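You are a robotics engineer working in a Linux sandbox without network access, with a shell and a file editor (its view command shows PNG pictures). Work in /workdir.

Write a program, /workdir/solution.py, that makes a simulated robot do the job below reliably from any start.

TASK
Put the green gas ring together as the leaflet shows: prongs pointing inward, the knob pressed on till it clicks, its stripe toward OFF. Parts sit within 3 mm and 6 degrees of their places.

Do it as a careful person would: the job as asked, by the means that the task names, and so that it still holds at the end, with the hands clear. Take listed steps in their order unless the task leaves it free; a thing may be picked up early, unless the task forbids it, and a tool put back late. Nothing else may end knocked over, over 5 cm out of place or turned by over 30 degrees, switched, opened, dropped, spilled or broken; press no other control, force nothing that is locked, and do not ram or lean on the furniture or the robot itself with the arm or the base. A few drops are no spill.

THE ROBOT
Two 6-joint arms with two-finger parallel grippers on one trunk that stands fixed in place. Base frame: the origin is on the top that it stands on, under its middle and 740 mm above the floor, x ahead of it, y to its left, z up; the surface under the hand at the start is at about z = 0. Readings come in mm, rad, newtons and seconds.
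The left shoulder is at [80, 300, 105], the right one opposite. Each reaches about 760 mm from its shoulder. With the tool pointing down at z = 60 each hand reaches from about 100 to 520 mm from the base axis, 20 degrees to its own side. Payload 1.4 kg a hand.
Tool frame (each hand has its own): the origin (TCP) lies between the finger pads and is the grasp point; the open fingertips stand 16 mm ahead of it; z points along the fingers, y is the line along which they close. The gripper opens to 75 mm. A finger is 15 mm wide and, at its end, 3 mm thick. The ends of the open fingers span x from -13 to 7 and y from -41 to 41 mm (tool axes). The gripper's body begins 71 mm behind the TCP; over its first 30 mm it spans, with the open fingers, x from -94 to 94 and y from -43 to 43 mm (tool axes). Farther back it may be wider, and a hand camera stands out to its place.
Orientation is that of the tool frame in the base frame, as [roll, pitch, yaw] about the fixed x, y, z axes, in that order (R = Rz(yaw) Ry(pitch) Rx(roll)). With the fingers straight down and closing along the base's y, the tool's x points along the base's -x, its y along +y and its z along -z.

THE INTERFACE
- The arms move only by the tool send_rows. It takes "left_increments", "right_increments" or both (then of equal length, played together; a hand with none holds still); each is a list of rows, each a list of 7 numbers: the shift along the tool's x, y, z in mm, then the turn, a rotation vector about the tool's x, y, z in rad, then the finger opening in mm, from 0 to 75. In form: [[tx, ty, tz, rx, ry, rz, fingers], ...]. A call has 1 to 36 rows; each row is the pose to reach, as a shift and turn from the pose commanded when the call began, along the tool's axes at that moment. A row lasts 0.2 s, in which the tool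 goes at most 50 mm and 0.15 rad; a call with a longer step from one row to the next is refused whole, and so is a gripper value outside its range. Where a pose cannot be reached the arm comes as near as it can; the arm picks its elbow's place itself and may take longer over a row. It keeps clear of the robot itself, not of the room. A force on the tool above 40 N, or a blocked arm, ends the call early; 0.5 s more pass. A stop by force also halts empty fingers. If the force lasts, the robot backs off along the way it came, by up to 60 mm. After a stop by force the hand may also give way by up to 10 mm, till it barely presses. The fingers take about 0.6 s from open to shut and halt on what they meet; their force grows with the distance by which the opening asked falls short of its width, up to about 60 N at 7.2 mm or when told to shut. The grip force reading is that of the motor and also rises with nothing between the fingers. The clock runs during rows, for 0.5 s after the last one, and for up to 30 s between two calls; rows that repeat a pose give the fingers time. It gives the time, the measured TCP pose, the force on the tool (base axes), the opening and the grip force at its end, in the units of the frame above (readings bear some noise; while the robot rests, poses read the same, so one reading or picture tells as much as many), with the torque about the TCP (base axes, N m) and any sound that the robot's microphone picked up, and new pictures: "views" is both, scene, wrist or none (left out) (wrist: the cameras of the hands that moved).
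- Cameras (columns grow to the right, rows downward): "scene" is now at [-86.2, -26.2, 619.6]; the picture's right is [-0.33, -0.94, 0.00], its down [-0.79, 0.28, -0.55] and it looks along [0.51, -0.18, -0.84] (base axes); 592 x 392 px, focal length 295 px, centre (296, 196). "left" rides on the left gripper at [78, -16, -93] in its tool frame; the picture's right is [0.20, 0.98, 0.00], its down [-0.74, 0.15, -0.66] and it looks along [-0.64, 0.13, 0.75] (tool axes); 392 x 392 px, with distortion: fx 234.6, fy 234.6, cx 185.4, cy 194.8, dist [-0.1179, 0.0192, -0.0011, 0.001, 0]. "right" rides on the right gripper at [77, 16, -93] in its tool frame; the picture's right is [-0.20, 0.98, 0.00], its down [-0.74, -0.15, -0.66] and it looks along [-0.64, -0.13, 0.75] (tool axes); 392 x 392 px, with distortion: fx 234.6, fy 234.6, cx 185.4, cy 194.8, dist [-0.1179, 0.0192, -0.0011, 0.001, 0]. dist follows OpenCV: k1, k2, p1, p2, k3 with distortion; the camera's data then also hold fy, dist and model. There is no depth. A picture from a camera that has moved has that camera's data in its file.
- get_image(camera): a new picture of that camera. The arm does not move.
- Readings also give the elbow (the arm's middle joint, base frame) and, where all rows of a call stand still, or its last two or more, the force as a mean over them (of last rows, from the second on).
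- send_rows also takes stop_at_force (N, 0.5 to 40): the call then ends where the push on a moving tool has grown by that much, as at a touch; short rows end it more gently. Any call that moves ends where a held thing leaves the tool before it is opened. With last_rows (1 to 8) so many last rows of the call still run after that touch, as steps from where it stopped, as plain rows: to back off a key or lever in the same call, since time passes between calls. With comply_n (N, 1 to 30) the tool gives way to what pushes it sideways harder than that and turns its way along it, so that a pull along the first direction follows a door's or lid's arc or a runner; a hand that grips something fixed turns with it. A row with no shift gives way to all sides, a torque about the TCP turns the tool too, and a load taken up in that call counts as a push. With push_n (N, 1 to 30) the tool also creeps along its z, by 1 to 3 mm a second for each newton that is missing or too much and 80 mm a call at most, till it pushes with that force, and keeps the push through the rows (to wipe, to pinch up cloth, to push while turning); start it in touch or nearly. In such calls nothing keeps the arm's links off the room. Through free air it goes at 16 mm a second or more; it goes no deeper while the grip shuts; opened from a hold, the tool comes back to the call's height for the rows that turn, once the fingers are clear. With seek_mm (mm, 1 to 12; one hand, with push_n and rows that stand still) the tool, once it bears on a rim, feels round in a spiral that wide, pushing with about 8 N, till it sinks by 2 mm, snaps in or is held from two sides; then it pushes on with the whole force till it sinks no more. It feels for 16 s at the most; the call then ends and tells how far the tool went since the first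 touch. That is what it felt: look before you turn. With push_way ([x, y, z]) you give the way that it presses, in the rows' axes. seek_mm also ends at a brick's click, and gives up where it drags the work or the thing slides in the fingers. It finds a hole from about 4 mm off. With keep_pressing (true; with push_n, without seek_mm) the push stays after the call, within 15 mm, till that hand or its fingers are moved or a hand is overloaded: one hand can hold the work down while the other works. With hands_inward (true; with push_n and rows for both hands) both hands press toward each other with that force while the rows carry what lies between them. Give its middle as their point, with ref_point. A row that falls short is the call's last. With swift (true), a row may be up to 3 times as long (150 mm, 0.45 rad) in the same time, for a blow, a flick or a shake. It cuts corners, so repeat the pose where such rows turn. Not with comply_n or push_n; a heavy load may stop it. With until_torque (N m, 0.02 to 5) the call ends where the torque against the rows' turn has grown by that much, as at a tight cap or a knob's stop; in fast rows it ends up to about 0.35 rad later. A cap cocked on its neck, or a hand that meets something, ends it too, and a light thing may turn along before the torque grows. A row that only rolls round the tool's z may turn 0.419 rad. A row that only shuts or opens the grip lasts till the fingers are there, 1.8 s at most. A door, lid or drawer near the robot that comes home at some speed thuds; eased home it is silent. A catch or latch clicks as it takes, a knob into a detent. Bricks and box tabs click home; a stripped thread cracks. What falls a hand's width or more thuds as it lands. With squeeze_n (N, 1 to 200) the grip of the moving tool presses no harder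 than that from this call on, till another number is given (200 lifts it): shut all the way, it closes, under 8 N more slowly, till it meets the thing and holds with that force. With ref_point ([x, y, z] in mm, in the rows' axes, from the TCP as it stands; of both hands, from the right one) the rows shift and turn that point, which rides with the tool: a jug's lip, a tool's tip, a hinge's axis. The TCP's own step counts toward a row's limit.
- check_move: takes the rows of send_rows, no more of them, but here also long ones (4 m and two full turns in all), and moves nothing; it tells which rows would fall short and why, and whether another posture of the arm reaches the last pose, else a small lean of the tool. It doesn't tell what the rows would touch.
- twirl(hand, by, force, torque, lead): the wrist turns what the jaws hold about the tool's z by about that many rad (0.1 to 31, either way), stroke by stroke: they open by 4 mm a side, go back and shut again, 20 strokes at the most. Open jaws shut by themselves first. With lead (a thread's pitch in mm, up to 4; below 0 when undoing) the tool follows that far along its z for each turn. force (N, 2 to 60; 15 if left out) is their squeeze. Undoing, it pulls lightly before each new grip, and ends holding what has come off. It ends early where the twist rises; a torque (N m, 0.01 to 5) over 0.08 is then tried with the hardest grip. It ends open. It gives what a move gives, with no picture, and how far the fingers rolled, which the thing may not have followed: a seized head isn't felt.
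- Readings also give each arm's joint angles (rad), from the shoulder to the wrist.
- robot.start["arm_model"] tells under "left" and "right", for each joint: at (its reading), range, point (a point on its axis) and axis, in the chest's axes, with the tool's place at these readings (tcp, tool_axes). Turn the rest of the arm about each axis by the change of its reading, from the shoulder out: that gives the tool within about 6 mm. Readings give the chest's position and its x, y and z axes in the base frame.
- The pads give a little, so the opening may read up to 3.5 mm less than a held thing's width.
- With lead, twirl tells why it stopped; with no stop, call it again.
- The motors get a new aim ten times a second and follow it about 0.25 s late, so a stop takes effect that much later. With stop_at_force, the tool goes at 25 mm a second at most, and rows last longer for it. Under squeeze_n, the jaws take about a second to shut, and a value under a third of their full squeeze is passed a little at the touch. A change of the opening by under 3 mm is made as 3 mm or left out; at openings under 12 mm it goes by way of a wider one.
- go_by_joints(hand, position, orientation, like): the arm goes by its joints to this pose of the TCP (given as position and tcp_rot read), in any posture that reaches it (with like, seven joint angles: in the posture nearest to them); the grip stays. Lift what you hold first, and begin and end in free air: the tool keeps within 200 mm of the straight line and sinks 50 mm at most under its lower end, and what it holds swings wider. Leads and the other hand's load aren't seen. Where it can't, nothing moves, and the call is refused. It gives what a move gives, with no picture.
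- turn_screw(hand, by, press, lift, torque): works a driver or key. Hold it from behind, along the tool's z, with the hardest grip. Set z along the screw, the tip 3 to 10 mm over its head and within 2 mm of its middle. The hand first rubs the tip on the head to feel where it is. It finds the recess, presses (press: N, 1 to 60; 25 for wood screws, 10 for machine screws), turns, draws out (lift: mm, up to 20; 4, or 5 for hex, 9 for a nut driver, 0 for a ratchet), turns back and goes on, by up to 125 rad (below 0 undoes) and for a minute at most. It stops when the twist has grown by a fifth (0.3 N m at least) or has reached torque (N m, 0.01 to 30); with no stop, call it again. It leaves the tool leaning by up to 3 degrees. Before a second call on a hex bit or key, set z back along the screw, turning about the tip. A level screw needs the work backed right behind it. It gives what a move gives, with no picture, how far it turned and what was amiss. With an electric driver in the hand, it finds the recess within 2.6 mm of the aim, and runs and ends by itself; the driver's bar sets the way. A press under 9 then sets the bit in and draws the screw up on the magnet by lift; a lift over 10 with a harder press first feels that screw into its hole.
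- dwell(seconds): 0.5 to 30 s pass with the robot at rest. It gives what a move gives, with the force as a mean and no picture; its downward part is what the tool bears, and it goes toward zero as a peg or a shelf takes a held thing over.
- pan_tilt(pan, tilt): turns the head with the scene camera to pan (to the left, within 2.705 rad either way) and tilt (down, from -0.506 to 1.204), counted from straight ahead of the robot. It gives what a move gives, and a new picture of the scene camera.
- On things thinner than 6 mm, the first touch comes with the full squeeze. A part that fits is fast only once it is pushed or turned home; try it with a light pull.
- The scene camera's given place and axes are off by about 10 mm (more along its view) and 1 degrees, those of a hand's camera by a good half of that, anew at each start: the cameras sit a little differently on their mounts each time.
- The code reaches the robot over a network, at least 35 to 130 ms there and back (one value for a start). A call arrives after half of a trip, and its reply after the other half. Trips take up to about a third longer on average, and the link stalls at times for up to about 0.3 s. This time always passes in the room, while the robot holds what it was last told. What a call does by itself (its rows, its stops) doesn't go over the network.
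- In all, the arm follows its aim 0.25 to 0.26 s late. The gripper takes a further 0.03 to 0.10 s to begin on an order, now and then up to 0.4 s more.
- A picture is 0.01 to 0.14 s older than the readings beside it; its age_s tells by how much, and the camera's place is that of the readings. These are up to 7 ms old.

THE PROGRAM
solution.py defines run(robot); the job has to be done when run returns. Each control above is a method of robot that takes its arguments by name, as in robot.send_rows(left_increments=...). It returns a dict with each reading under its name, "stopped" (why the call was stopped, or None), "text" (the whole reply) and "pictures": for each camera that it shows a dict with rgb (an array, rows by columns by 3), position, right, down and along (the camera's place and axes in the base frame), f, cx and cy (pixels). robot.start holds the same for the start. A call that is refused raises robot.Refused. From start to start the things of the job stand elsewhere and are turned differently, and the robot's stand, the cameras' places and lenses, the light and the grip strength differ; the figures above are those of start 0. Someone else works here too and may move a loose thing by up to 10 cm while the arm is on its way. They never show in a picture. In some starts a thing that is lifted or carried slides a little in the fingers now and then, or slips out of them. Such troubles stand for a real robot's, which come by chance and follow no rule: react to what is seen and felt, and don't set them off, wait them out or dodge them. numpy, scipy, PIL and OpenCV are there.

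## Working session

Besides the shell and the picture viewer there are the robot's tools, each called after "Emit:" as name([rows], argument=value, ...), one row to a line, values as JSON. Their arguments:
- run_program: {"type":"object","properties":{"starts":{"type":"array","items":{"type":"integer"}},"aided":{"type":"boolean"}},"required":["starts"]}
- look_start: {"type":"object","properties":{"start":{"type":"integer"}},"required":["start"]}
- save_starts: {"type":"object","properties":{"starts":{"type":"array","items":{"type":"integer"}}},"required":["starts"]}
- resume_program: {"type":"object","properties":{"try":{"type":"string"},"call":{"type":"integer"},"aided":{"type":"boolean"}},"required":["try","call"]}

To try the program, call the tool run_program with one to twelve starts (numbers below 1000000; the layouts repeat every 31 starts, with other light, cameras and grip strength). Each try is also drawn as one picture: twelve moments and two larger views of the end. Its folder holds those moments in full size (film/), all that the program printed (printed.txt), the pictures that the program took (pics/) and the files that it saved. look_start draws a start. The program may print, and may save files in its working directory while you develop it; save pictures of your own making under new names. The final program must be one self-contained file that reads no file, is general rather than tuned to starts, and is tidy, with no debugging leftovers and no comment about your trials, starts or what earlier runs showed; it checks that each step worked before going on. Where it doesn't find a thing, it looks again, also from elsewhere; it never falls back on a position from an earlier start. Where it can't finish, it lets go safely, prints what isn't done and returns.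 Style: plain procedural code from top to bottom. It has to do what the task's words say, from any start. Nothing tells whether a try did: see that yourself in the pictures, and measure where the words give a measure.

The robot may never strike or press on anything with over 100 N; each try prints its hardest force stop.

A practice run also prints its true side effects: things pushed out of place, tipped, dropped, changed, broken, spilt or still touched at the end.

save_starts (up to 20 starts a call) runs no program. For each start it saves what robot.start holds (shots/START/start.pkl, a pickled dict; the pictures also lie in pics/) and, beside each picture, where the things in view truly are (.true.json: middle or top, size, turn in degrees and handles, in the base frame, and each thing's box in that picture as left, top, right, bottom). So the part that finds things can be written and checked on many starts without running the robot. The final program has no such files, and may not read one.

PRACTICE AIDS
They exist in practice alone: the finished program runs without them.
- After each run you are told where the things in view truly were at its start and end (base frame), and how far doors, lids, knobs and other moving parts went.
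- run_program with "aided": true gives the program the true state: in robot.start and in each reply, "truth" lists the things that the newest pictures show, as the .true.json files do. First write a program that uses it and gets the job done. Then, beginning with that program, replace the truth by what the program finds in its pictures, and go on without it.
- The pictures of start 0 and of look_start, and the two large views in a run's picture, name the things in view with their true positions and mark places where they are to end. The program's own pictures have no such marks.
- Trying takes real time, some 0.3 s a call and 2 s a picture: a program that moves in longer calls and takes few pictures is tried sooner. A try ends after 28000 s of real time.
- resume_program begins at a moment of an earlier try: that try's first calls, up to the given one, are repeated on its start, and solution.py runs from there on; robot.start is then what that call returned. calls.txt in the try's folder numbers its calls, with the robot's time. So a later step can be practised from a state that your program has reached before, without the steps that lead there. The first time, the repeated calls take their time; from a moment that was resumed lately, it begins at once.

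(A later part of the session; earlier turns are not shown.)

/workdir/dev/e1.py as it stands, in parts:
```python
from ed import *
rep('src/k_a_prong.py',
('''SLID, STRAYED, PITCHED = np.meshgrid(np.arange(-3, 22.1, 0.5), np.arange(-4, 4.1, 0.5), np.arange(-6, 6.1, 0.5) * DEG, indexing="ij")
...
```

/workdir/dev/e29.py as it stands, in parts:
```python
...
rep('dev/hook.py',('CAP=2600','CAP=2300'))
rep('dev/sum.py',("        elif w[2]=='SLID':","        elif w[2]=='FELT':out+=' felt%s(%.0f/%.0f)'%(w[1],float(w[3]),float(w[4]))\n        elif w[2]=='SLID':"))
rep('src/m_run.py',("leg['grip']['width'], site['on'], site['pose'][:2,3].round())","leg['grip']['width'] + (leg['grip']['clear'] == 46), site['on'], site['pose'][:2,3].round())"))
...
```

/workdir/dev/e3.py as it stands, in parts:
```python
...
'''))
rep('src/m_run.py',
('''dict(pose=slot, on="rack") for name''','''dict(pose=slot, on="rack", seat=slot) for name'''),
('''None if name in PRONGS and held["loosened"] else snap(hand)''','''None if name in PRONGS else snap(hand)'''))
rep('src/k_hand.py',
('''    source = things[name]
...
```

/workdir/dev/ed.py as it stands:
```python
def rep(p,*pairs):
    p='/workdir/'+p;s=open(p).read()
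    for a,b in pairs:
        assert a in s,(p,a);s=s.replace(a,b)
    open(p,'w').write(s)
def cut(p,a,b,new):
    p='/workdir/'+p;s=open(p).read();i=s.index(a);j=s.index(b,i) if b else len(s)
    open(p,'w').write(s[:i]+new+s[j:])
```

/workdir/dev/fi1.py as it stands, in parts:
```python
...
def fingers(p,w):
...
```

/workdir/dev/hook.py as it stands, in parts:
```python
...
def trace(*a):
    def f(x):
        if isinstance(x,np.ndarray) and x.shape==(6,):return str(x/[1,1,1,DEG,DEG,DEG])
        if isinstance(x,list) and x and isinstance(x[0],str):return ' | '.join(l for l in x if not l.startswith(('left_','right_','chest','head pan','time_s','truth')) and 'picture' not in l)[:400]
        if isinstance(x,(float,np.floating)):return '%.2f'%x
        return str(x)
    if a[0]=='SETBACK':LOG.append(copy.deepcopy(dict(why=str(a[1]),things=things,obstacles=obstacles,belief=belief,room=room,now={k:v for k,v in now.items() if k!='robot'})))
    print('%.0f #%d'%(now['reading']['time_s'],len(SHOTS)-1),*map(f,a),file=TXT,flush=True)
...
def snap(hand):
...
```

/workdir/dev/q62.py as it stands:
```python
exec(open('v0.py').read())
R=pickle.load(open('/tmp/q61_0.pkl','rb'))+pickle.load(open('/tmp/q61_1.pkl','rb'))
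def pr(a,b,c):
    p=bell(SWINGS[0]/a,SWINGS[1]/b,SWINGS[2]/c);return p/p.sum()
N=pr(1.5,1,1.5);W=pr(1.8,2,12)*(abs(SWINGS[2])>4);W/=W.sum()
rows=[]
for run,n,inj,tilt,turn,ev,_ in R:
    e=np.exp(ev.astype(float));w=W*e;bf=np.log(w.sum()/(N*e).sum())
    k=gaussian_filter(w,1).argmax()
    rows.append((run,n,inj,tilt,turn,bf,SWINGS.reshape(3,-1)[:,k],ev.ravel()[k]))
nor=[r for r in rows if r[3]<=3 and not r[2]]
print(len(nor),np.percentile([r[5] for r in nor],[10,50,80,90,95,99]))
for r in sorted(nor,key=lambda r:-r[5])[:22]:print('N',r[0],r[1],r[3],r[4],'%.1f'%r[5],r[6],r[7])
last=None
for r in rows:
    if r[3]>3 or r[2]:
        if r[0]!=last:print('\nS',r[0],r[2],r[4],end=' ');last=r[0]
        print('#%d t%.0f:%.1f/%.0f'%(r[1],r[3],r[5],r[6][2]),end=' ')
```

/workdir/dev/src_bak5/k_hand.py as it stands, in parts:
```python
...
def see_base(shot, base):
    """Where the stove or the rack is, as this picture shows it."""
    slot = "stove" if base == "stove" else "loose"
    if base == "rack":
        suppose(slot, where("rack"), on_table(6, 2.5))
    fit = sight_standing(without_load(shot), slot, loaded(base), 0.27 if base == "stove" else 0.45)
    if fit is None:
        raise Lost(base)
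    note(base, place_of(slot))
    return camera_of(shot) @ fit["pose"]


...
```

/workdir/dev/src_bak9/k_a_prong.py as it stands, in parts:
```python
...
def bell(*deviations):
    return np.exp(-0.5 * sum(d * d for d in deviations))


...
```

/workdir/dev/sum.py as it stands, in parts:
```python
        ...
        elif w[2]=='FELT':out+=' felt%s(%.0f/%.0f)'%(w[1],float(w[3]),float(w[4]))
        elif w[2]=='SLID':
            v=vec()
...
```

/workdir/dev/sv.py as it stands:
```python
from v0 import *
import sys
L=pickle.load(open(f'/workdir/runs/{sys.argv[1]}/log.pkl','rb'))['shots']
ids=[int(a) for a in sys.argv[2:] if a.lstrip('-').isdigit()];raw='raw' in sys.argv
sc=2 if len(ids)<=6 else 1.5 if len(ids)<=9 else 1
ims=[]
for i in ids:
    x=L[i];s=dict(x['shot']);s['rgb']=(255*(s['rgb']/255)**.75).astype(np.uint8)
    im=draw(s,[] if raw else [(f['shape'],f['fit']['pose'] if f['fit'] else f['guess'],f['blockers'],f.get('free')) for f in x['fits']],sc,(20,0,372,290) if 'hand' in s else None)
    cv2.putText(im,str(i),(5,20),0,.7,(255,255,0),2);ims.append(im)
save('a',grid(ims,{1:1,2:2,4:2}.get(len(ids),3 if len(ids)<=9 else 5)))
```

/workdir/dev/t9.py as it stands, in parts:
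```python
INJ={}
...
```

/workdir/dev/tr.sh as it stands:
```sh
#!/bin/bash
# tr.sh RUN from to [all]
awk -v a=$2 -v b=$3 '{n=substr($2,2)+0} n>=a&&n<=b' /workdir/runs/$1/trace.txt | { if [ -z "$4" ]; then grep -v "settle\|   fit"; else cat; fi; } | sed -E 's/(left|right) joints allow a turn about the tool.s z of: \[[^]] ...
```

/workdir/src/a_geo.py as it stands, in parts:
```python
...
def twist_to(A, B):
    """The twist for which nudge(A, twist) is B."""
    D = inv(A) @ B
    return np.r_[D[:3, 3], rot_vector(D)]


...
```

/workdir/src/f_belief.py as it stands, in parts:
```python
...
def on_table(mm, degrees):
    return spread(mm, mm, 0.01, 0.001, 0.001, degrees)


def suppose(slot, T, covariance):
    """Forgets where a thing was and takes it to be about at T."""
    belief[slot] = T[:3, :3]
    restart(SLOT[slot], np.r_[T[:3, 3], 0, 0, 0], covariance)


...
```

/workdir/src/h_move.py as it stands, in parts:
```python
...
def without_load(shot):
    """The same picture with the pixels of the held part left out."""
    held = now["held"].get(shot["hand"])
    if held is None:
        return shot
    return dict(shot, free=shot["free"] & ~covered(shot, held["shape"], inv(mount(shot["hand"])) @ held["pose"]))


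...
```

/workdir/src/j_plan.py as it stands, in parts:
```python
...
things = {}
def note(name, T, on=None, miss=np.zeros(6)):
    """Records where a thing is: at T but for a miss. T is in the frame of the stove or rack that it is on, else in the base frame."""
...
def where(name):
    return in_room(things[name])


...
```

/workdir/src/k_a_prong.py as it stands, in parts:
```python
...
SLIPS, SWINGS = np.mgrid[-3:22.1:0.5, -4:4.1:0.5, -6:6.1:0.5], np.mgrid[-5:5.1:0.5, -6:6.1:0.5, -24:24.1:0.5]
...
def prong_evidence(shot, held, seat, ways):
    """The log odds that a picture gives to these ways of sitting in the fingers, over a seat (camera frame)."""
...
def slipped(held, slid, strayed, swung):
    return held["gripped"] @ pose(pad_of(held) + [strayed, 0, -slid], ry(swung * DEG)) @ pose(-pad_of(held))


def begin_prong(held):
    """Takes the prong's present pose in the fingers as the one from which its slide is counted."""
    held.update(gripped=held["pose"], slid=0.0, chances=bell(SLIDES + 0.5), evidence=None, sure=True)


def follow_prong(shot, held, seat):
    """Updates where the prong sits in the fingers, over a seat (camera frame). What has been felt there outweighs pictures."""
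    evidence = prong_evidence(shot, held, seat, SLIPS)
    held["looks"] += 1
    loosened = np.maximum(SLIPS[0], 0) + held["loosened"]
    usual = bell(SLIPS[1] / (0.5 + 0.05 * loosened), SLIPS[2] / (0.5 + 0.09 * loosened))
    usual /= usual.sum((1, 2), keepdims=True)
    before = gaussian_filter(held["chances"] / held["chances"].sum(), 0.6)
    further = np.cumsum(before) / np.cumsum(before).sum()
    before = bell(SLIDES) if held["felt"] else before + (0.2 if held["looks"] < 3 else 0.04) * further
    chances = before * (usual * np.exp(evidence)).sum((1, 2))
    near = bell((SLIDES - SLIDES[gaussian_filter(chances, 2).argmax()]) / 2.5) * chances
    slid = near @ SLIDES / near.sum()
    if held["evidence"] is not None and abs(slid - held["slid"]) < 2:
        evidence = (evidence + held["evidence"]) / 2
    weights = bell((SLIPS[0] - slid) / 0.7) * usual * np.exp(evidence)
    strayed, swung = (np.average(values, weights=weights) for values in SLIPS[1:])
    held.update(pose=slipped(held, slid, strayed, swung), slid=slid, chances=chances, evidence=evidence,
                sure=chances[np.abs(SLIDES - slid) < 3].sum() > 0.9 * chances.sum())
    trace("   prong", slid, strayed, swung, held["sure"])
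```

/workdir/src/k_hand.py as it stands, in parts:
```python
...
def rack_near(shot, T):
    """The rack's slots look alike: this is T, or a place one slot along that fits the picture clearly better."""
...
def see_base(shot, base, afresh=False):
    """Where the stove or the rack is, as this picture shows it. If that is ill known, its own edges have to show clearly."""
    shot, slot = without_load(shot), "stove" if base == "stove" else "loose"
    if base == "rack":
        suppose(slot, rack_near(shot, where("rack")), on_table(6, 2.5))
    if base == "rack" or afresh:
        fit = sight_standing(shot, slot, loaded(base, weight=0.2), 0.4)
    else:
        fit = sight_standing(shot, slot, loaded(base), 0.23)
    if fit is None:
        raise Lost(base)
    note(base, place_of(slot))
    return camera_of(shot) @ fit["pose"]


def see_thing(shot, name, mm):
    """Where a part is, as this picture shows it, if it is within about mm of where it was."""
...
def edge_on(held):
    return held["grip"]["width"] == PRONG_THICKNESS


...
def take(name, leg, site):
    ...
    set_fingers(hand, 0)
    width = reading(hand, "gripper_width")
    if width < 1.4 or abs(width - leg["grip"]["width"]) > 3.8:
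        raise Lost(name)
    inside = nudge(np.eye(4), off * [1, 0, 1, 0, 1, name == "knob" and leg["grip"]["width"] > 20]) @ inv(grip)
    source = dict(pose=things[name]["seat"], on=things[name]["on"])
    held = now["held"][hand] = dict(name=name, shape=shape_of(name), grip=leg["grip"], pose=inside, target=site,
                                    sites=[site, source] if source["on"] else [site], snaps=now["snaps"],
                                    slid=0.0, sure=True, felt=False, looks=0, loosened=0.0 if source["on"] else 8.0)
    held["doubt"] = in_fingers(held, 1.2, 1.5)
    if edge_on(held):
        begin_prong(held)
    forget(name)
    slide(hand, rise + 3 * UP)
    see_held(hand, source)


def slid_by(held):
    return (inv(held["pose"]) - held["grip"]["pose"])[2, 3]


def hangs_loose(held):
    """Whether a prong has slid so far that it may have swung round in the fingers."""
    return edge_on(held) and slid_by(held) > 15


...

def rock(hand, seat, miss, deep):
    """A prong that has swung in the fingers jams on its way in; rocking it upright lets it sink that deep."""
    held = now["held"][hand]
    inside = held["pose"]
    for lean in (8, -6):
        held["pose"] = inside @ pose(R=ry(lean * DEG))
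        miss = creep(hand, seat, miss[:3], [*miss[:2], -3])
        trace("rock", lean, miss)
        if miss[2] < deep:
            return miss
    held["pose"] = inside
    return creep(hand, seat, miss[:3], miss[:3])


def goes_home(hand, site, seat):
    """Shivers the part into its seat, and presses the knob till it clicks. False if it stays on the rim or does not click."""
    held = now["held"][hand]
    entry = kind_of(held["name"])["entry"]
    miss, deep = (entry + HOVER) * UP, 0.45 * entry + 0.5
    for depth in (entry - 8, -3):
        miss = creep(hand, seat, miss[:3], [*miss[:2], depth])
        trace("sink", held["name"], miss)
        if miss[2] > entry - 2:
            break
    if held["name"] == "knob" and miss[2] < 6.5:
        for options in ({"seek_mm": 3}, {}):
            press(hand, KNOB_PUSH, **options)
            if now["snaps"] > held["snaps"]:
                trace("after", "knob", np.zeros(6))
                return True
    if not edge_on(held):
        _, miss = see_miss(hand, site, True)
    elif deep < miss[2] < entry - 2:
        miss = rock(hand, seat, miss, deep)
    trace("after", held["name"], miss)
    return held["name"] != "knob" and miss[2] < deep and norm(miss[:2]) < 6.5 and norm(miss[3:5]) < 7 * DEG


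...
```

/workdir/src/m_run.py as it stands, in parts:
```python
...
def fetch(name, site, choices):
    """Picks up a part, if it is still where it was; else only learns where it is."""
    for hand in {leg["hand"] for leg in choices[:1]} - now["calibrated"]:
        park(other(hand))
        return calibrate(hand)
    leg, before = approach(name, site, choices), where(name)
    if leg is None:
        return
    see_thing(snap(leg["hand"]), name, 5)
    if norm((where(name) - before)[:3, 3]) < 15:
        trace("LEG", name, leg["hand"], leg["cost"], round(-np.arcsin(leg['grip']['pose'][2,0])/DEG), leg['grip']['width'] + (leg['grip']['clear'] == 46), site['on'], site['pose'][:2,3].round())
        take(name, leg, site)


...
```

```bash
cd /workdir/dev; W=140 ./tr.sh 032_start191 99 108; echo; W=140 ./tr.sh 032_start204 100 112; echo;  W=140 ./tr.sh 032_start206 96 116
```

```text
721 #99 LEG prong 1 left 2.29 8 7 stove [-62. -62.]
744 #101 grip prong 1 [-0.99  1.66 -0.57  0.02  0.56 -0.32]
750 #102    true [-27.7   1.8  43.2] [ 11.9   0.1 -26.8] 26 171.00 5.10
750 #102    prong 20.70 -0.16 -0.02 False
750 #102 INJECT pitch 12
755 #103    true [-22.8  -3.1  44.4] [  6.3   0.7 -33. ] 29 -140.00 5.10
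755 #103    prong -1.56 0.21 0.16 False
755 #103 align prong 1 [ 5.16 -0.66 64.72 -0.85 -7.61 -0.29]
772 #104    true [-22.6  -3.9  44.1] [  2.7  -3.  -34.7] 37 -139.00 5.10
772 #104    prong -2.17 0.13 0.12 False
772 #104 align prong 1 [-4.23  0.03 36.4  -0.13  0.3  -0.06]
788 #105    true [-22.1  -3.9  43.6] [  2.4  -3.3 -34.7] 38 -138.00 5.10
788 #105    prong -2.22 0.14 0.11 False
788 #105 align prong 1 [-4.1  -0.53 36.25 -0.23  0.31  0.03]
819 #105 press [0.3, 0.4, 0.8]
820 #105 FELT 2.57 -2.22
821 #106    true [-14.7  -3.   46.1] [ -3.5  -7.1 -32.1] 53 -138.00 5.10
821 #106    prong -0.29 0.33 -0.24 True
821 #106 align prong 1 [-3.94  3.02 18.8  -0.11 -0.56 -0.24]
825 #107    true [-14.1  -3.3  45.9] [ -4.2  -8.1 -32.2] 54 -137.00 5.10
825 #107    prong 0.16 0.07 -0.08 True
825 #107 align prong 1 [-0.24 -0.05 19.13  0.06  0.27 -0.28]
830 #107 sink prong 1 [-8.25  0.29 11.28 -0.01  1.47  0.14]
835 #107 sink prong 1 [-9.53  0.68 10.13 -0.12 -0.82 -0.16]
840 #107 rock 8 [-7.53  0.53 10.37 -0.33 -1.42  0.13]
845 #107 rock -6 [-8.73  0.88 10.85 -0.14 -0.63  0.02]
847 #107 after prong 1 [-10.83   1.52  11.42  -0.04   0.38   0.13]
853 #108    true [-15.3  -3.7  46.5] [ -2.7  -7.4 -32.4] 52 -137.00 5.10
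853 #108    prong -0.88 0.69 -0.48 True
853 #108 align prong 1 [-9.05  1.44 30.64 -0.11 -0.71  0.2 ]

804 #100    true [-24.7   9.5  13.2] [ 7.9  8.5 -0.3] 11 173.00 5.20
804 #100    prong 4.60 -2.28 0.85 True
804 #100 align prong 3 [-0.01  0.73 28.55  0.46 -0.15 -0.22]
809 #101    true [-25.5  10.9  13.4] [8.7 9.7 0.6] 11 173.00 5.20
809 #101    prong 4.70 -2.26 0.85 True
809 #101 align prong 3 [ 0.78 -0.38 19.52 -0.06 -0.26 -0.11]
814 #101 sink prong 3 [ 0.2   0.52  9.2  -0.06 -0.37  0.  ]
818 #101 sink prong 3 [ 1.82 -0.8   5.97 -0.64 -0.64  0.18]
818 #101 after prong 3 [ 1.82 -0.8   5.97 -0.64 -0.64  0.18]
828 #102 SETBACK lost sight of the rack
832 #102 FIND rack
836 #103   spot rack rack 0.48
836 #103 FOUND rack [326. 145.] -8
847 #104 LEG prong 3 left 2.38 8 7 stove [-62.  62.]
875 #107 grip prong 3 [-0.82  0.93  0.66 -0.3   0.78  0.01]
881 #108    true [-24.6  11.3  41.8] [ 10.2  10.  -24.4] 71 178.00 5.20
881 #108    prong -0.37 -0.06 -0.05 False
887 #109    true [-18.3   1.5  41.4] [  5.2   0.9 -24.8] 70 157.00 5.20
887 #109    prong 10.30 0.80 -0.32 False
887 #109 align prong 3 [-0.88 -4.82 55.95  6.07 -0.7   0.04]
904 #109 press [-0.4, 0.3, 4.3]
904 #109 FELT 21.83 10.30
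906 #110    true [-26.3   1.3  32. ] [ 7.9 -5.4  7.5] 47 138.00 5.20
906 #110    prong -0.07 0.36 0.02 True
906 #110 align prong 3 [-7.16  3.3  19.34  0.19  0.26  0.16]
915 #111    true [-27.    1.2  31.5] [ 7.9 -5.6  8.1] 47 138.00 5.20
915 #111    prong -0.02 0.30 0.03 True
915 #111 align prong 3 [ 0.32  1.84 28.43 -0.1  -0.04 -0.12]
923 #112    true [-27.5   1.   32.1] [ 8.3 -6.1  7.7] 47 138.00 5.20
923 #112    prong -0.20 2.19 -1.24 True
923 #112 align prong 3 [ 2.01  0.37 19.11  0.08 -1.25  0.03]
928 #112 sink prong 3 [ 0.45  0.81 16.08  0.97 -0.35  0.31]
928 #112 after prong 3 [ 0.45  0.81 16.08  0.97 -0.35  0.31]
942 #112 press [0.2, 0.5, 2.1]
943 #112 FELT 1.33 -0.20

740 #96    true [-10.2  -1.   24.3] [-5.4  4.2 -2. ] 1 135.00 5.40
740 #96    prong -0.75 -1.97 2.38 True
740 #96 align prong 2 [-0.49 -0.45 19.63 -0.2   0.14  0.01]
745 #96 sink prong 2 [-0.02  0.23  7.94  0.13  0.13  0.02]
749 #96 sink prong 2 [ 0.2   0.11  0.9   0.17 -0.41 -0.28]
749 #96 after prong 2 [ 0.2   0.11  0.9   0.17 -0.41 -0.28]
756 #97 placed prong 2 0.55 121 [ 0.19  0.02  0.24 -0.17  0.18  0.66]
770 #98 LEG prong 3 right 1.75 16 7 stove [-62. -62.]
780 #100 grip prong 3 [ 0.81 -0.94 -0.37  0.2   0.03  0.19]
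786 #101    true [-20.1   7.2  19.6] [ 4.5  6.7 -0.2] 1 175.00 5.20
786 #101    prong -1.11 -0.00 0.35 True
786 #101 INJECT pitch 8
786 #101 SETBACK no way to carry the prong 3
790 #102    true [-19.6   7.7  18.1] [ 3.3  7.4 -1.6] 8 174.00 5.20
790 #102    prong 4.56 -0.60 0.23 True
790 #102 align prong 3 [ 0.27 -0.27 64.08  0.12 -0.44 -0.07]
795 #103    true [-20.3   7.6  18.9] [4.5 7.1 2.2] 8 174.00 5.20
795 #103    prong 4.45 -0.69 0.30 True
795 #103 align prong 3 [-0.86 -0.49 29.52 -0.28  0.3  -0.02]
800 #104    true [-20.5   8.1  18.8] [4.8 7.6 2.3] 8 174.00 5.20
800 #104    prong 4.41 -0.69 0.29 True
800 #104 align prong 3 [ 0.15  0.21 19.48 -0.02 -0.    0.05]
805 #104 sink prong 3 [-0.06 -0.13  8.76  0.09 -0.   -0.05]
809 #104 sink prong 3 [-0.56 -0.11  6.32  0.37 -0.28  0.24]
809 #104 after prong 3 [-0.56 -0.11  6.32  0.37 -0.28  0.24]
819 #105 placed prong 3 0.25 143 [ 1.32  0.01 -1.86  2.96  1.25  1.81]
822 #106 placed prong 3 0.25 136 [-1.44  1.35 -1.12 -3.1   1.43  5.42]
824 #107 placed prong 3 0.39 76 [-0.71  0.62  2.16 -1.42 -0.11 -0.43]
836 #109 LEG prong 3 right 2.22 23 7 stove [-62. -62.]
851 #111 grip prong 3 [ 1.7  -0.9  -1.35  0.39 -0.02 -0.37]
856 #112    true [-13.3   7.7  45.9] [  9.8   6.  -24.4] 71 171.00 5.00
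856 #112    prong 0.18 -0.05 -0.09 False
860 #113    true [-10.9   6.6  46.2] [  0.8   9.6 -25.3] 70 -137.00 5.00
860 #113    prong 21.27 1.09 0.48 True
860 #113 align prong 3 [-0.54 -4.05 48.89 -0.36  0.58 -0.82]
880 #113 press [-1.4, -1.4, 7.8]
881 #113 FELT 41.52 21.27
882 #114    true [-12.3   6.7  45.1] [ 0.6  9.9 18. ] 65 -138.00 5.00
882 #114    prong -0.50 3.48 -1.89 True
882 #114 align prong 3 [-3.26  0.09 19.11 -0.34 -3.97 -0.18]
899 #115    true [-12.5   9.4  45.2] [-1.9 11.2 16.4] 69 -135.00 5.00
899 #115    prong -0.69 7.20 -3.34 True
899 #115 align prong 3 [ 2.54  1.35 21.11  0.12 -1.38  0.24]
916 #116    true [-13.7   7.3  44.6] [-1.7  8.4 16.8] 69 -135.00 5.00
916 #116    prong -0.36 4.73 -2.24 True
916 #116 align prong 3 [ 1.74 -0.01 21.73  0.04  0.19 -0.03]
920 #116 sink prong 3 [ 3.33  0.89 18.77  0.44 -1.56 -0.09]
920 #116 after prong 3 [ 3.33  0.89 18.77  0.44 -1.56 -0.09]
946 #116 press [0.7, 5.8, 1.2]
947 #116 FELT -35.14 -0.36
```

```bash
cd /workdir/dev; export OMP_NUM_THREADS=1 OPENBLAS_NUM_THREADS=1; cat >> q62.py <<'E'
print()
def best(ev):
    e=np.exp(ev.astype(float));return np.log((N*e).sum()),np.log((W*e).sum())
for name,sel in (('normal',lambda r:r[3]<=3 and not r[2]),('mid',lambda r:3<r[3]<20),('big',lambda r:r[3]>=20)):
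    for turn in (1,-1):
        v=np.array([best(r[5]) for r in R if sel(r) and r[4]==turn])
        if len(v):print(name,turn,len(v),np.percentile(v.max(1),[0,2,5,10,25,50,75,90,100]))
print([(r[0],r[1]) for r in R if r[3]<=3 and max(best(r[5]))<-2])
E
python3 q62.py | tail -7
```

```text
S 032_start206 8 -1.0 #104 t8:-3.1/9 #115 t69:2.3/-14 #116 t69:0.8/-12 #119 t67:1.1/-14 #120 t68:0.9/-13 
normal 1 88 [-0.92 -0.22  0.68  1.95  3.44  4.21  4.64  4.86  5.61]
normal -1 195 [-4.89 -1.62 -1.19 -0.87 -0.02  1.15  2.54  3.16  4.71]
mid 1 41 [-2.99 -2.6  -2.46 -1.87 -1.05 -0.13  1.35  2.23  2.97]
mid -1 37 [-2.08 -1.73 -1.48 -1.39 -1.11 -0.44  0.84  0.98  1.38]
big -1 38 [-6.05 -5.89 -5.83 -5.6  -4.08 -2.66 -1.89 -1.55 -0.4 ]
[('027_start65', 96), ('032_start193', 142), ('032_start199', 67)]
```

```bash
cd /workdir/dev; cat > e2.py <<'E'
from ed import *
rep('src/k_a_prong.py',
('''def follow_prong(shot, held, seat):
    """Updates where the prong sits in the fingers, over a seat (camera frame). What has been felt there outweighs pictures."""
''','''def follow_swing(shot, held, seat):
    """Takes a prong of known length to have swung if the picture speaks clearly for that, and counts pictures that fit nothing."""
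    odds = np.exp(prong_evidence(shot, held, seat, SWINGS))
    priors = bell(SWINGS[0] / 1.5, SWINGS[1], SWINGS[2] / 1.5), bell(SWINGS[0] / 1.8, SWINGS[1] / 2, SWINGS[2] / 12) * (abs(SWINGS[2]) > 4)
    steady, swung = (odds * prior / prior.sum() for prior in priors)
    held["unseen"] += max(steady.sum(), swung.sum()) < 0.22
    trace("   swing", np.log(steady.sum()), np.log(swung.sum()), SWINGS.reshape(3, -1)[:, gaussian_filter(swung, 1).argmax()])
    if swung.sum() > max(7 * steady.sum(), 0.3):
        held["pose"] = slipped(held, *SWINGS.reshape(3, -1)[:, gaussian_filter(swung, 1).argmax()])
        trace("SWUNG", twist_to(held["gripped"], held["pose"]))
        begin_prong(held)


def follow_prong(shot, held, seat):
    """Updates where the prong sits in the fingers, over a seat (camera frame). What has been felt there outweighs pictures."""
    if held["felt"]:
        follow_swing(shot, held, seat)
'''))
rep('src/k_hand.py',
('''        suppose(slot, rack_near(shot, where("rack")), on_table(6, 2.5))''','''        suppose(slot, where("rack"), on_table(6, 2.5))'''),
('slid=0.0, sure=True, felt=False, looks=0,','slid=0.0, sure=True, felt=False, looks=0, unseen=0,'),
('''    """Whether a prong has slid so far that it may have swung round in the fingers."""
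    return edge_on(held) and slid_by(held) > 15''','''    """Whether a prong has slid far or no longer shows where it should, so that it may have swung right round in the fingers."""
    return edge_on(held) and (slid_by(held) > 15 or held["unseen"] > 1)'''),
('''    elif deep < miss[2] < entry - 2:
        miss = rock(hand, seat, miss, deep)
''',''))
cut('src/k_hand.py','def rock(','def goes_home','')
rep('src/m_run.py',
('''    see_thing(snap(leg["hand"]), name, 5)
''','''    shot = snap(leg["hand"])
    if things[name]["on"] == "rack":
        note("rack", rack_near(without_load(shot), where("rack")))
    see_thing(shot, name, 5)
'''))
rep('dev/sum.py',("        elif w[2]=='SLID':","        elif w[2]=='SWUNG':out+=' sw%s(%.0f)'%(w[1],vec()[4])\n        elif w[2]=='INJECT':out+=' INJ'+w[4][:4]\n        elif w[2]=='SLID':"))
E
python3 e2.py; W=150 ./tr.sh 032_start186 38 72 | head -90
```

```text
286 #40 grip head [ 0.8   0.65  0.24 -0.24  0.3   0.31]
291 #41    true [3.5 2.4 9.8] [-0.9 -3.4 -2.7] 1 1.00 52.40
291 #41    held head 0.58 0.58
297 #42    true [3.6 2.2 8.9] [-2.8  2.2 -2.4] 2 -125.00 52.40
297 #42    held head 0.72 0.73
297 #42 align head [ 7.91 -7.54 50.47 -1.69 -1.97  0.79]
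306 #43    true [4.2 1.4 8.8] [-3.   1.6 -2.8] 0 -126.00 52.40
306 #43    held head 0.70 0.71
306 #43 align head [ 1.77 -0.95 27.85 -0.28 -0.37  0.04]
311 #44    true [3.1 1.1 8.9] [-1.6  1.  -2.4] 0 -126.00 52.40
311 #44    held head 0.64 0.65
311 #44 align head [ 1.22 -0.83 16.58 -0.15 -0.07 -0.06]
316 #44 sink head [-0.67  0.13 12.23  0.48  0.71  0.16]
316 #45    true [3.5 2.1 8. ] [-2.   2.  -2.1] 1 -126.00 52.40
316 #45    held head 0.61 0.60
316 #45 after head [-0.56 -2.03 12.04  0.53  1.33 -0.35]
322 #46    true [3.8 0.6 8.6] [-2.1  0.4 -2.7] 0 -126.00 52.40
322 #46    held head 0.69 0.69
322 #46 align head [-0.17 -0.9  25.93 -0.22 -0.34  0.3 ]
326 #47    true [3.8 1.2 7.6] [-2.3  1.  -1.9] 1 -126.00 52.40
326 #47    held head 0.65 0.64
326 #47 align head [ 0.19 -1.05 16.64 -0.04 -0.22  0.02]
331 #47 sink head [ 0.25 -1.64 11.62 -0.02  0.42  0.4 ]
331 #48    true [3.2 1.1 7.9] [-1.6  0.8 -1.9] 1 -126.00 52.40
331 #48    held head 0.62 0.63
331 #48 after head [ 0.54 -3.46 10.99 -0.01  0.89 -0.14]
337 #49    true [3.5 1.2 7.9] [-1.7  1.  -2.2] 1 -126.00 52.40
337 #49    held head 0.70 0.71
337 #49 align head [ 0.98 -1.61 27.59  0.02 -0.01 -0.13]
342 #50    true [3.6 1.4 8.3] [-1.4  1.1 -2.5] 1 -126.00 52.40
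342 #50    held head 0.64 0.64
342 #50 align head [-0.4  -2.67 16.98  0.06  0.7  -0.21]
346 #51    true [2.7 0.8 7.8] [-1.   0.4 -1.6] 0 -126.00 52.40
346 #51    held head 0.65 0.65
346 #51 align head [ 0.02 -0.4  16.   -0.21 -0.1   0.14]
351 #51 sink head [-2.94  4.28 13.9   0.96  1.27 -0.32]
351 #52    true [3.4 2.  7.1] [-1.7  1.7 -1.5] 2 -126.00 52.40
351 #52    held head 0.67 0.67
351 #52 after head [-1.16  3.41 13.96  1.01  1.23 -0.18]
357 #53    true [3.3 1.  8. ] [-1.2  0.6 -2.2] 1 -126.00 52.40
357 #53    held head 0.71 0.71
357 #53 align head [ 0.63  4.8  28.78  0.26 -0.25  0.2 ]
362 #54    true [3.2 1.4 8.3] [-0.9  1.  -2.4] 0 -127.00 52.40
362 #54    held head 0.64 0.65
362 #54 align head [ 1.15 -1.3  17.8  -0.49  0.05 -0.37]
366 #55    true [3.2 0.9 7.3] [-1.4  0.5 -1.6] 1 -126.00 52.40
366 #55    held head 0.63 0.63
366 #55 align head [-0.55  0.89 17.13  0.06  0.14 -0.24]
371 #55 sink head [-3.82  1.95 13.74  0.81  1.35  0.26]
371 #56    true [2.7 0.3 7.1] [-1.2 -0.2 -1.2] 2 -126.00 52.40
371 #56    held head 0.65 0.65
371 #56 after head [-5.77  2.4  14.05  0.94  1.26  0.17]
377 #57    true [3.8 1.4 7.3] [-1.8  1.1 -2. ] 1 -126.00 52.40
377 #57    held head 0.72 0.72
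377 #57 align head [-5.55  2.02 27.89  0.34 -0.06  0.32]
382 #58    true [3.1 0.8 8.1] [-0.8  0.4 -2.3] 0 -126.00 52.40
382 #58    held head 0.69 0.69
382 #58 align head [ 0.45  0.65 28.99  0.1  -0.16  0.08]
386 #59    true [3.4 0.8 7.3] [-1.3  0.5 -1.8] 0 -126.00 52.40
386 #59    held head 0.64 0.64
386 #59 align head [-0.38 -1.34 17.42 -0.35  0.05  0.03]
391 #59 sink head [-2.41  2.8  13.81  0.9   1.28 -0.12]
391 #60    true [2.9 2.  6.8] [-1.   1.6 -1.2] 2 -126.00 52.40
391 #60    held head 0.66 0.66
391 #60 after head [-2.86  4.13 14.05  1.01  1.3  -0.07]
397 #61    true [3.5 1.4 7.6] [-1.2  1.  -2.1] 0 -126.00 52.40
397 #61    held head 0.71 0.70
397 #61 align head [-2.1   5.11 28.01  0.14  0.04  0.24]
401 #62    true [3.  1.5 7.6] [-0.7  1.  -1.9] 0 -127.00 52.40
401 #62    held head 0.68 0.68
401 #62 align head [ 0.77  0.34 28.81  0.06 -0.02 -0.03]
410 #63    true [2.9 1.1 7.1] [-0.9  0.6 -1.4] 0 -127.00 52.40
410 #63    held head 0.64 0.64
410 #63 align head [ 1.02 -0.88 17.12 -0.34  0.05 -0.19]
414 #63 sink head [ 0.52  0.31 12.73  0.49  0.15 -0.12]
414 #64    true [3.6 1.  7.3] [-1.4  0.6 -2. ] 1 -126.00 52.40
414 #64    held head 0.64 0.65
414 #64 after head [ 0.3  -2.13 12.34  0.51  0.01 -0.12]
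420 #64 SETBACK the head does not go into its place
427 #65    true [1.8 1.6 7.4] [-1.   0.6 -1. ] 1 -49.00 52.40
427 #65    held head 0.57 0.57
435 #65 press [-0.7, -0.1, 3.5]
444 #66 LEG head right 2.47 29 54 stove [0. 0.]
474 #69 grip head [ 2.76  0.33 -0.88 -0.06  1.37  0.1 ]
478 #70 grip head [-0.02 -0.67 -1.29  0.03  0.02 -0.13]
483 #71    true [0.4 3.  8.2] [-2.9  1.  -1.6] 1 -48.00 52.80
483 #71    held head 0.58 0.58
488 #72    true [-4.4  2.7  8.7] [-1.7  4.4  0.2] 0 -32.00 52.80
488 #72    held head 0.65 0.66
488 #72 align head [ 2.78  3.41 55.7  -0.98 -0.28  0.21]
```

```bash
cd /workdir/dev; W=150 ./tr.sh 032_start186 72 78; W=150 ./tr.sh 032_start186 42 48 all | grep -v true; python3 sv.py 032_start186 44 45 51 52 74 75
```

```text
488 #72    true [-4.4  2.7  8.7] [-1.7  4.4  0.2] 0 -32.00 52.80
488 #72    held head 0.65 0.66
488 #72 align head [ 2.78  3.41 55.7  -0.98 -0.28  0.21]
492 #73    true [-3.6  2.3  8.3] [-1.4  3.5  0.3] 0 -32.00 52.80
492 #73    held head 0.63 0.63
492 #73 align head [-0.3  -4.02 28.87 -0.34  0.12 -0.47]
501 #74    true [-3.2  2.6  7.8] [-1.9  3.1  0.4] 1 -31.00 52.80
501 #74    held head 0.57 0.57
501 #74 align head [-0.26  0.28 14.91  0.15  0.43 -0.2 ]
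506 #74 sink head [-0.19 -1.02  7.95 -0.01 -0.13 -0.14]
510 #74 sink head [ 0.1  -1.27 -0.03  0.29 -0.16 -0.14]
510 #75    true [-3.5  3.2  8. ] [-2.3  3.8  0.2] 1 -31.00 52.80
510 #75    held head 0.62 0.62
510 #75 after head [-0.25 -1.34  0.23  0.62 -0.04 -0.25]
515 #76 placed head 0.72 235 [-0.22 -0.91  0.57 -0.09  0.49  0.  ]
523 #77 LEG ring right 1.38 8 54 stove [0. 0.]
297 #42    fit 7872 0.39 0.38 647 [ 1.94 -0.65  1.04 -0.08 -0.24 -0.18]
297 #42    fit 7872 0.39 0.39 647 [ 0.11 -0.08 -0.04 -0.03 -0.01 -0.04]
297 #42    fit 2880 0.72 0.72 159 [ 0.28 -0.32  0.04 -0.19 -0.29  0.01]
297 #42    fit 2880 0.73 0.73 159 [ 0.52 -0.47  0.08 -0.25 -0.43 -0.01]
297 #42    held head 0.72 0.73
297 #42 align head [ 7.91 -7.54 50.47 -1.69 -1.97  0.79]
302 #42      settle [3.24 1.78 3.27] [ 0.   -0.16 -0.18 -0.2   0.02  0.06] 0.74
306 #42      settle [1.81 0.02 1.15] [-0.04 -0.17 -0.22 -0.34  0.1   0.08] 0.74
306 #43    fit 7872 0.34 0.34 580 [ 1.14  0.67  1.11  0.07 -0.23  0.04]
306 #43    fit 7872 0.34 0.34 583 [ 0.05  0.03  0.03  0.02 -0.03  0.01]
306 #43    fit 2880 0.70 0.70 162 [ 0.09 -0.52  0.16 -0.07  0.06  0.04]
306 #43    fit 2880 0.71 0.71 159 [ 0.06 -0.82  0.24 -0.13  0.22  0.08]
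306 #43    held head 0.70 0.71
306 #43 align head [ 1.77 -0.95 27.85 -0.28 -0.37  0.04]
311 #43      settle [0.61 0.46 0.54] [-0.03 -0.19 -0.24 -0.42  0.07  0.02] 0.77
311 #44    fit 7872 0.31 0.31 529 [ 1.67  0.56  0.91 -0.04 -0.21 -0.01]
311 #44    fit 7872 0.32 0.32 528 [ 0.25  0.01 -0.06 -0.05 -0.04 -0.  ]
311 #44    fit 2880 0.64 0.64 155 [ 0.06 -0.16  0.05 -0.03 -0.    0.02]
311 #44    fit 2880 0.65 0.65 153 [ 0.6  -0.19  0.08 -0.02 -0.3  -0.04]
311 #44    held head 0.64 0.65
311 #44 align head [ 1.22 -0.83 16.58 -0.15 -0.07 -0.06]
316 #44 sink head [-0.67  0.13 12.23  0.48  0.71  0.16]
316 #45    fit 7872 0.36 0.32 481 [ 2.98 -0.97  1.06 -0.5   0.12  0.55]
316 #45    fit 7872 0.37 0.37 481 [-0.18 -0.03  0.07 -0.05  0.07  0.12]
316 #45    fit 2880 0.61 0.61 154 [ 0.   -0.15  0.09  0.    0.06  0.04]
316 #45    fit 2880 0.60 0.60 154 [ 0.5  -0.08  0.09  0.02 -0.24 -0.01]
316 #45    held head 0.61 0.60
316 #45 after head [-0.56 -2.03 12.04  0.53  1.33 -0.35]
322 #46    fit 7872 0.34 0.33 569 [ 0.59  1.03  0.86  0.02 -0.15 -0.03]
322 #46    fit 7872 0.34 0.34 570 [ 0.04  0.    0.05 -0.01 -0.03 -0.01]
322 #46    fit 2880 0.69 0.69 159 [ 0.08 -0.29  0.05 -0.08  0.02  0.03]
322 #46    fit 2880 0.69 0.69 159 [ 0.14 -0.48  0.09 -0.13  0.03  0.05]
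322 #46    held head 0.69 0.69
322 #46 align head [-0.17 -0.9  25.93 -0.22 -0.34  0.3 ]
326 #46      settle [0.02 0.09 0.85] [-0.08 -0.26 -0.27 -0.38 -0.01 -0.02] 0.77
326 #47    fit 7872 0.31 0.30 528 [ 1.56  0.5   0.32  0.02 -0.22 -0.09]
326 #47    fit 7872 0.31 0.31 528 [ 0.06 -0.02 -0.01 -0.04 -0.03 -0.03]
326 #47    fit 2880 0.65 0.65 156 [ 0.05 -0.1   0.03 -0.03 -0.03  0.03]
326 #47    fit 2880 0.64 0.64 154 [ 0.09 -0.18  0.06 -0.03 -0.06  0.05]
326 #47    held head 0.65 0.64
326 #47 align head [ 0.19 -1.05 16.64 -0.04 -0.22  0.02]
331 #47 sink head [ 0.25 -1.64 11.62 -0.02  0.42  0.4 ]
331 #48    fit 7872 0.35 0.32 473 [ 2.78 -0.8   0.92 -0.44  0.07  0.49]
331 #48    fit 7872 0.36 0.36 473 [-0.28 -0.15  0.23 -0.11  0.03  0.09]
331 #48    fit 2880 0.62 0.61 155 [ 0.1  -0.06  0.02 -0.   -0.07  0.02]
331 #48    fit 2880 0.63 0.63 155 [ 0.9   0.03  0.03  0.05 -0.54 -0.08]
331 #48    held head 0.62 0.63
331 #48 after head [ 0.54 -3.46 10.99 -0.01  0.89 -0.14]
```

View /workdir/v/a.png

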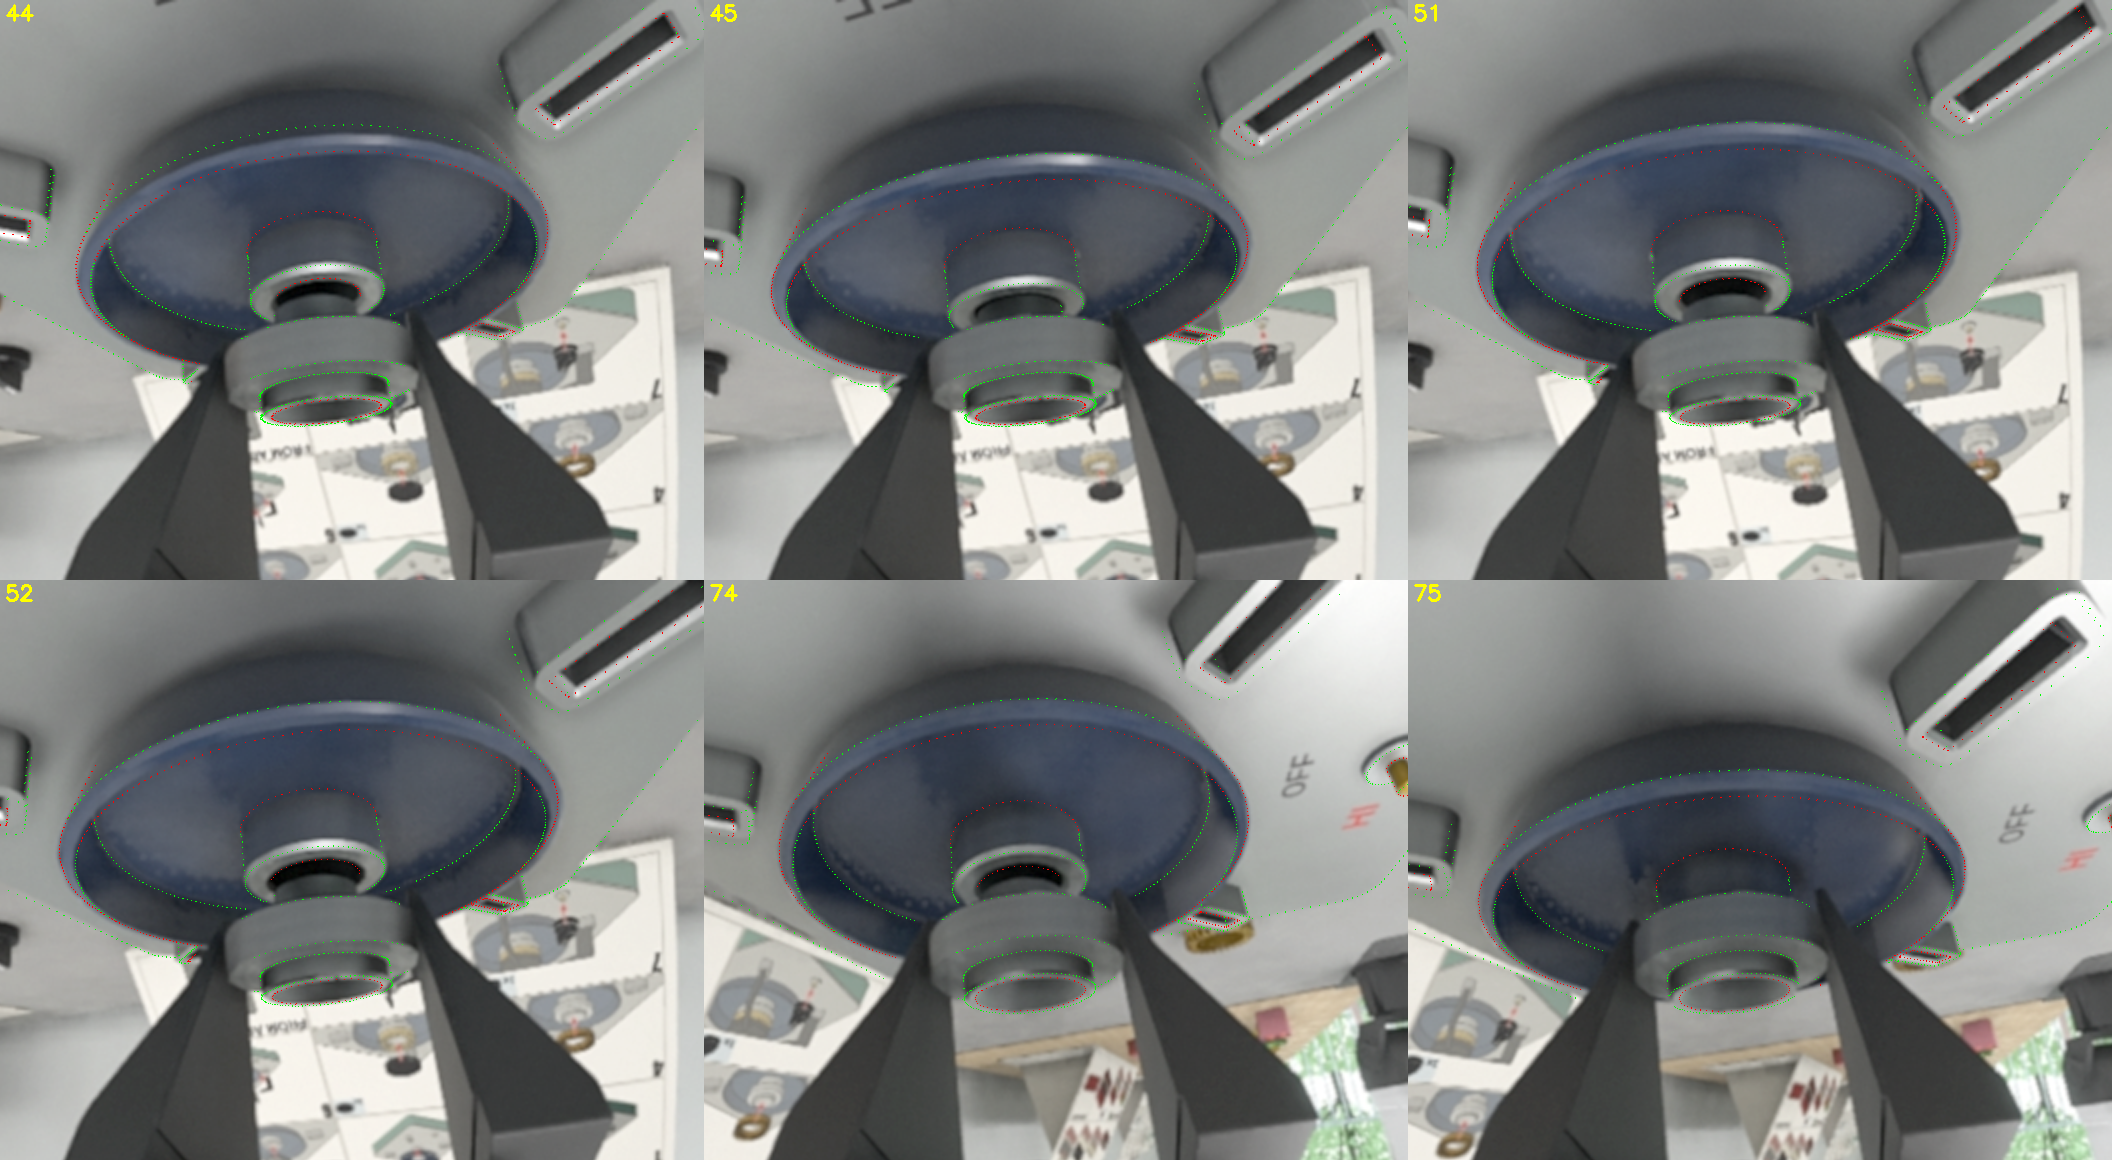

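```bash
cd /workdir; for b in 026 027 028 029 030 031 032; do python3 dev/sum.py $b; done > /tmp/all.txt; python3 - <<'E'
import re,collections
st=collections.defaultdict(lambda:[0,0])
for l in open('/tmp/all.txt'):
    for leg in l.split('|')[1:]:
        m=re.match(r'(\w\w)[LR](-?\d+)(\w?)(~\w)?(.*)',leg,re.S)
        if not m:continue
        rest=re.sub(r'<.*?>','',m[5]);a=re.findall(r' (-?\d+)(#\d+)?(?= |$|\n)',rest)
        if not a or 'INJ' in rest:continue
        bad=int(a[0][0])>(7 if m[1]!='ri' and m[1]!='ca' else 3)
        t=abs(int(m[2]));k=(m[1],'<10' if t<11 else '<25' if t<25 else '>25');st[k][0]+=1;st[k][1]+=bad
for k in sorted(st):print(k,st[k])
E
cd dev; W=170 ./tr.sh 032_start197 22 30 all | cut -c1-150; W=170 ./tr.sh 032_start192 44 49; W=170 ./tr.sh 032_start186 93 98
```

```text
('ca', '<10') [41, 0]
('ca', '<25') [14, 1]
('di', '<10') [60, 0]
('he', '<10') [56, 0]
('he', '<25') [3, 0]
('he', '>25') [2, 1]
('kn', '<10') [30, 0]
('kn', '<25') [8, 0]
('kn', '>25') [4, 1]
('pr', '<10') [159, 8]
('pr', '<25') [120, 7]
('pr', '>25') [15, 4]
('ri', '<10') [32, 0]
('ri', '<25') [18, 1]
('ri', '>25') [6, 0]
172 #22    fit 3712 0.49 0.48 395 [ 0.46  0.62  7.02  0.36 -0.12  0.04]
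172 #22    fit 3712 0.50 0.49 392 [-0.01  0.02 -0.02  0.05 -0.04 -0.01]
177 #22      settle [0.57 0.49 3.48] [ 0.03 -0.36  0.07 -0.07 -0.01 -0.02] 0.32
181 #22      settle [0.77 0.8  0.69] [ 0.05 -0.32 -0.04 -0.08 -0.01  0.04] 0.32
185 #22      settle [-0.42 -0.09 -0.09] [-0.   -0.28 -0.11  0.03 -0.09  0.02] 0.32
185 #23    fit 3712 0.53 0.52 442 [ 0.69  0.56  6.18  0.33 -0.36  0.05]
185 #23    fit 3712 0.53 0.53 440 [ 0.03 -0.07  0.02  0.04 -0.06  0.02]
189 #24    fit 3712 0.47 0.47 379 [ 1.01  0.32  4.88  0.12 -0.02 -0.04]
189 #24    fit 3712 0.47 0.47 379 [ 0.   -0.01  0.01 -0.   -0.   -0.01]
189 #24 grip dish [ 1.5   2.47 -0.46 -1.29  0.61 -0.17]
193 #24      settle [ 0.65  0.93 -1.3 ] [-0.01 -0.15 -0.14 -0.12 -0.14 -0.04] 0.35
197 #24      settle [-0.66 -0.75 -1.98] [-0.04 -0.07 -0.06 -0.11 -0.17  0.04] 0.35
201 #24      settle [-0.35  0.23  0.11] [-0.06 -0.11 -0.01 -0.18 -0.16 -0.05] 0.35
201 #25    fit 3712 0.47 0.46 362 [ 0.27  0.25  4.85  0.    0.07 -0.02]
201 #25    fit 3712 0.47 0.47 362 [ 0.01 -0.03  0.03 -0.03  0.02 -0.01]
201 #25 grip dish [-0.51 -0.13 -0.59 -0.04 -0.03  0.14]
205 #26    true [ -4.1 -55.1  29.5] [-7.4  1.9 -2.2] 1 54.00 3.20
205 #26    fit 3712 0.37 0.34 299 [-2.95  3.46  3.16  0.73 -2.56  2.84]
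205 #26    fit 3712 0.36 0.36 307 [-2.45  3.22  2.73  1.49 -1.98  3.22]
205 #26    held dish 0.37 0.36
210 #27    true [ -2.2 -54.2  31. ] [-2.2  6.2 -4.1] 1 -13.00 3.20
210 #27    fit 4160 0.07 0.07 150 [-0.68  0.32 -0.24  0.03  0.06  0.01]
210 #27    fit 4160 0.07 0.07 150 [-0.04  0.06 -0.04  0.01  0.    0.  ]
210 #27 SETBACK lost sight of the stove
213 #27 FIND stove
221 #28    true [ -0.1 -55.1  34.2] [ 3.4  4.6 -6.2] 13 -73.00 3.20
309 #44 placed head 0.75 301 [ 0.1   0.3   0.17  0.56 -0.2  -0.  ]
326 #45 LEG ring left -2.00 -15 8.30 stove [0. 0.]
346 #47 grip ring [ 0.97 -0.83  0.1   0.5   0.08  0.29]
349 #48    true [ -4.1 -21.2  19.4] [ 0.6 -2.8 -2.4] 5 -3.00 9.90
349 #48    held ring 0.57 0.59
352 #48 STOP stopped in row 5 (left hand): the held thing left the tool;   stopped in row 5 (left hand): the held thing left the tool; 
353 #48 SETBACK the left arm was stopped: stopped in row 5 (left hand): the held thing left the tool; 
357 #48 FIND ring
363 #49   spot ring ring 0.68
363 #49 FOUND ring [240. 207.] 0
616 #93    true [2.  1.  8.8] [-1.7  1.3  1.9] 1 -75.00 55.90
616 #93    held cap 0.67 0.67
616 #93 after cap [-0.29 -0.48 -0.33 -0.    0.26 -0.23]
620 #94 placed cap 0.51 271 [-0.21 -0.31 -0.52  0.14  0.03 -0.  ]
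626 #95 LEG prong 0 right 2.64 0 7 stove [ 62. -62.]
640 #97 grip prong 0 [  0.03 -40.2    0.16   0.44   0.85   0.09]
640 #97 SETBACK the fingers do not come round the prong 0Traceback (most recent call last):
  File "/workdir/dev/sum.py", line 4, in <module>
    for l in open(d+'/trace.txt'):
             ~~~~^^^^^^^^^^^^^^^^
FileNotFoundError: [Errno 2] No such file or directory: '/workdir/runs/029_start0/trace.txt'
```

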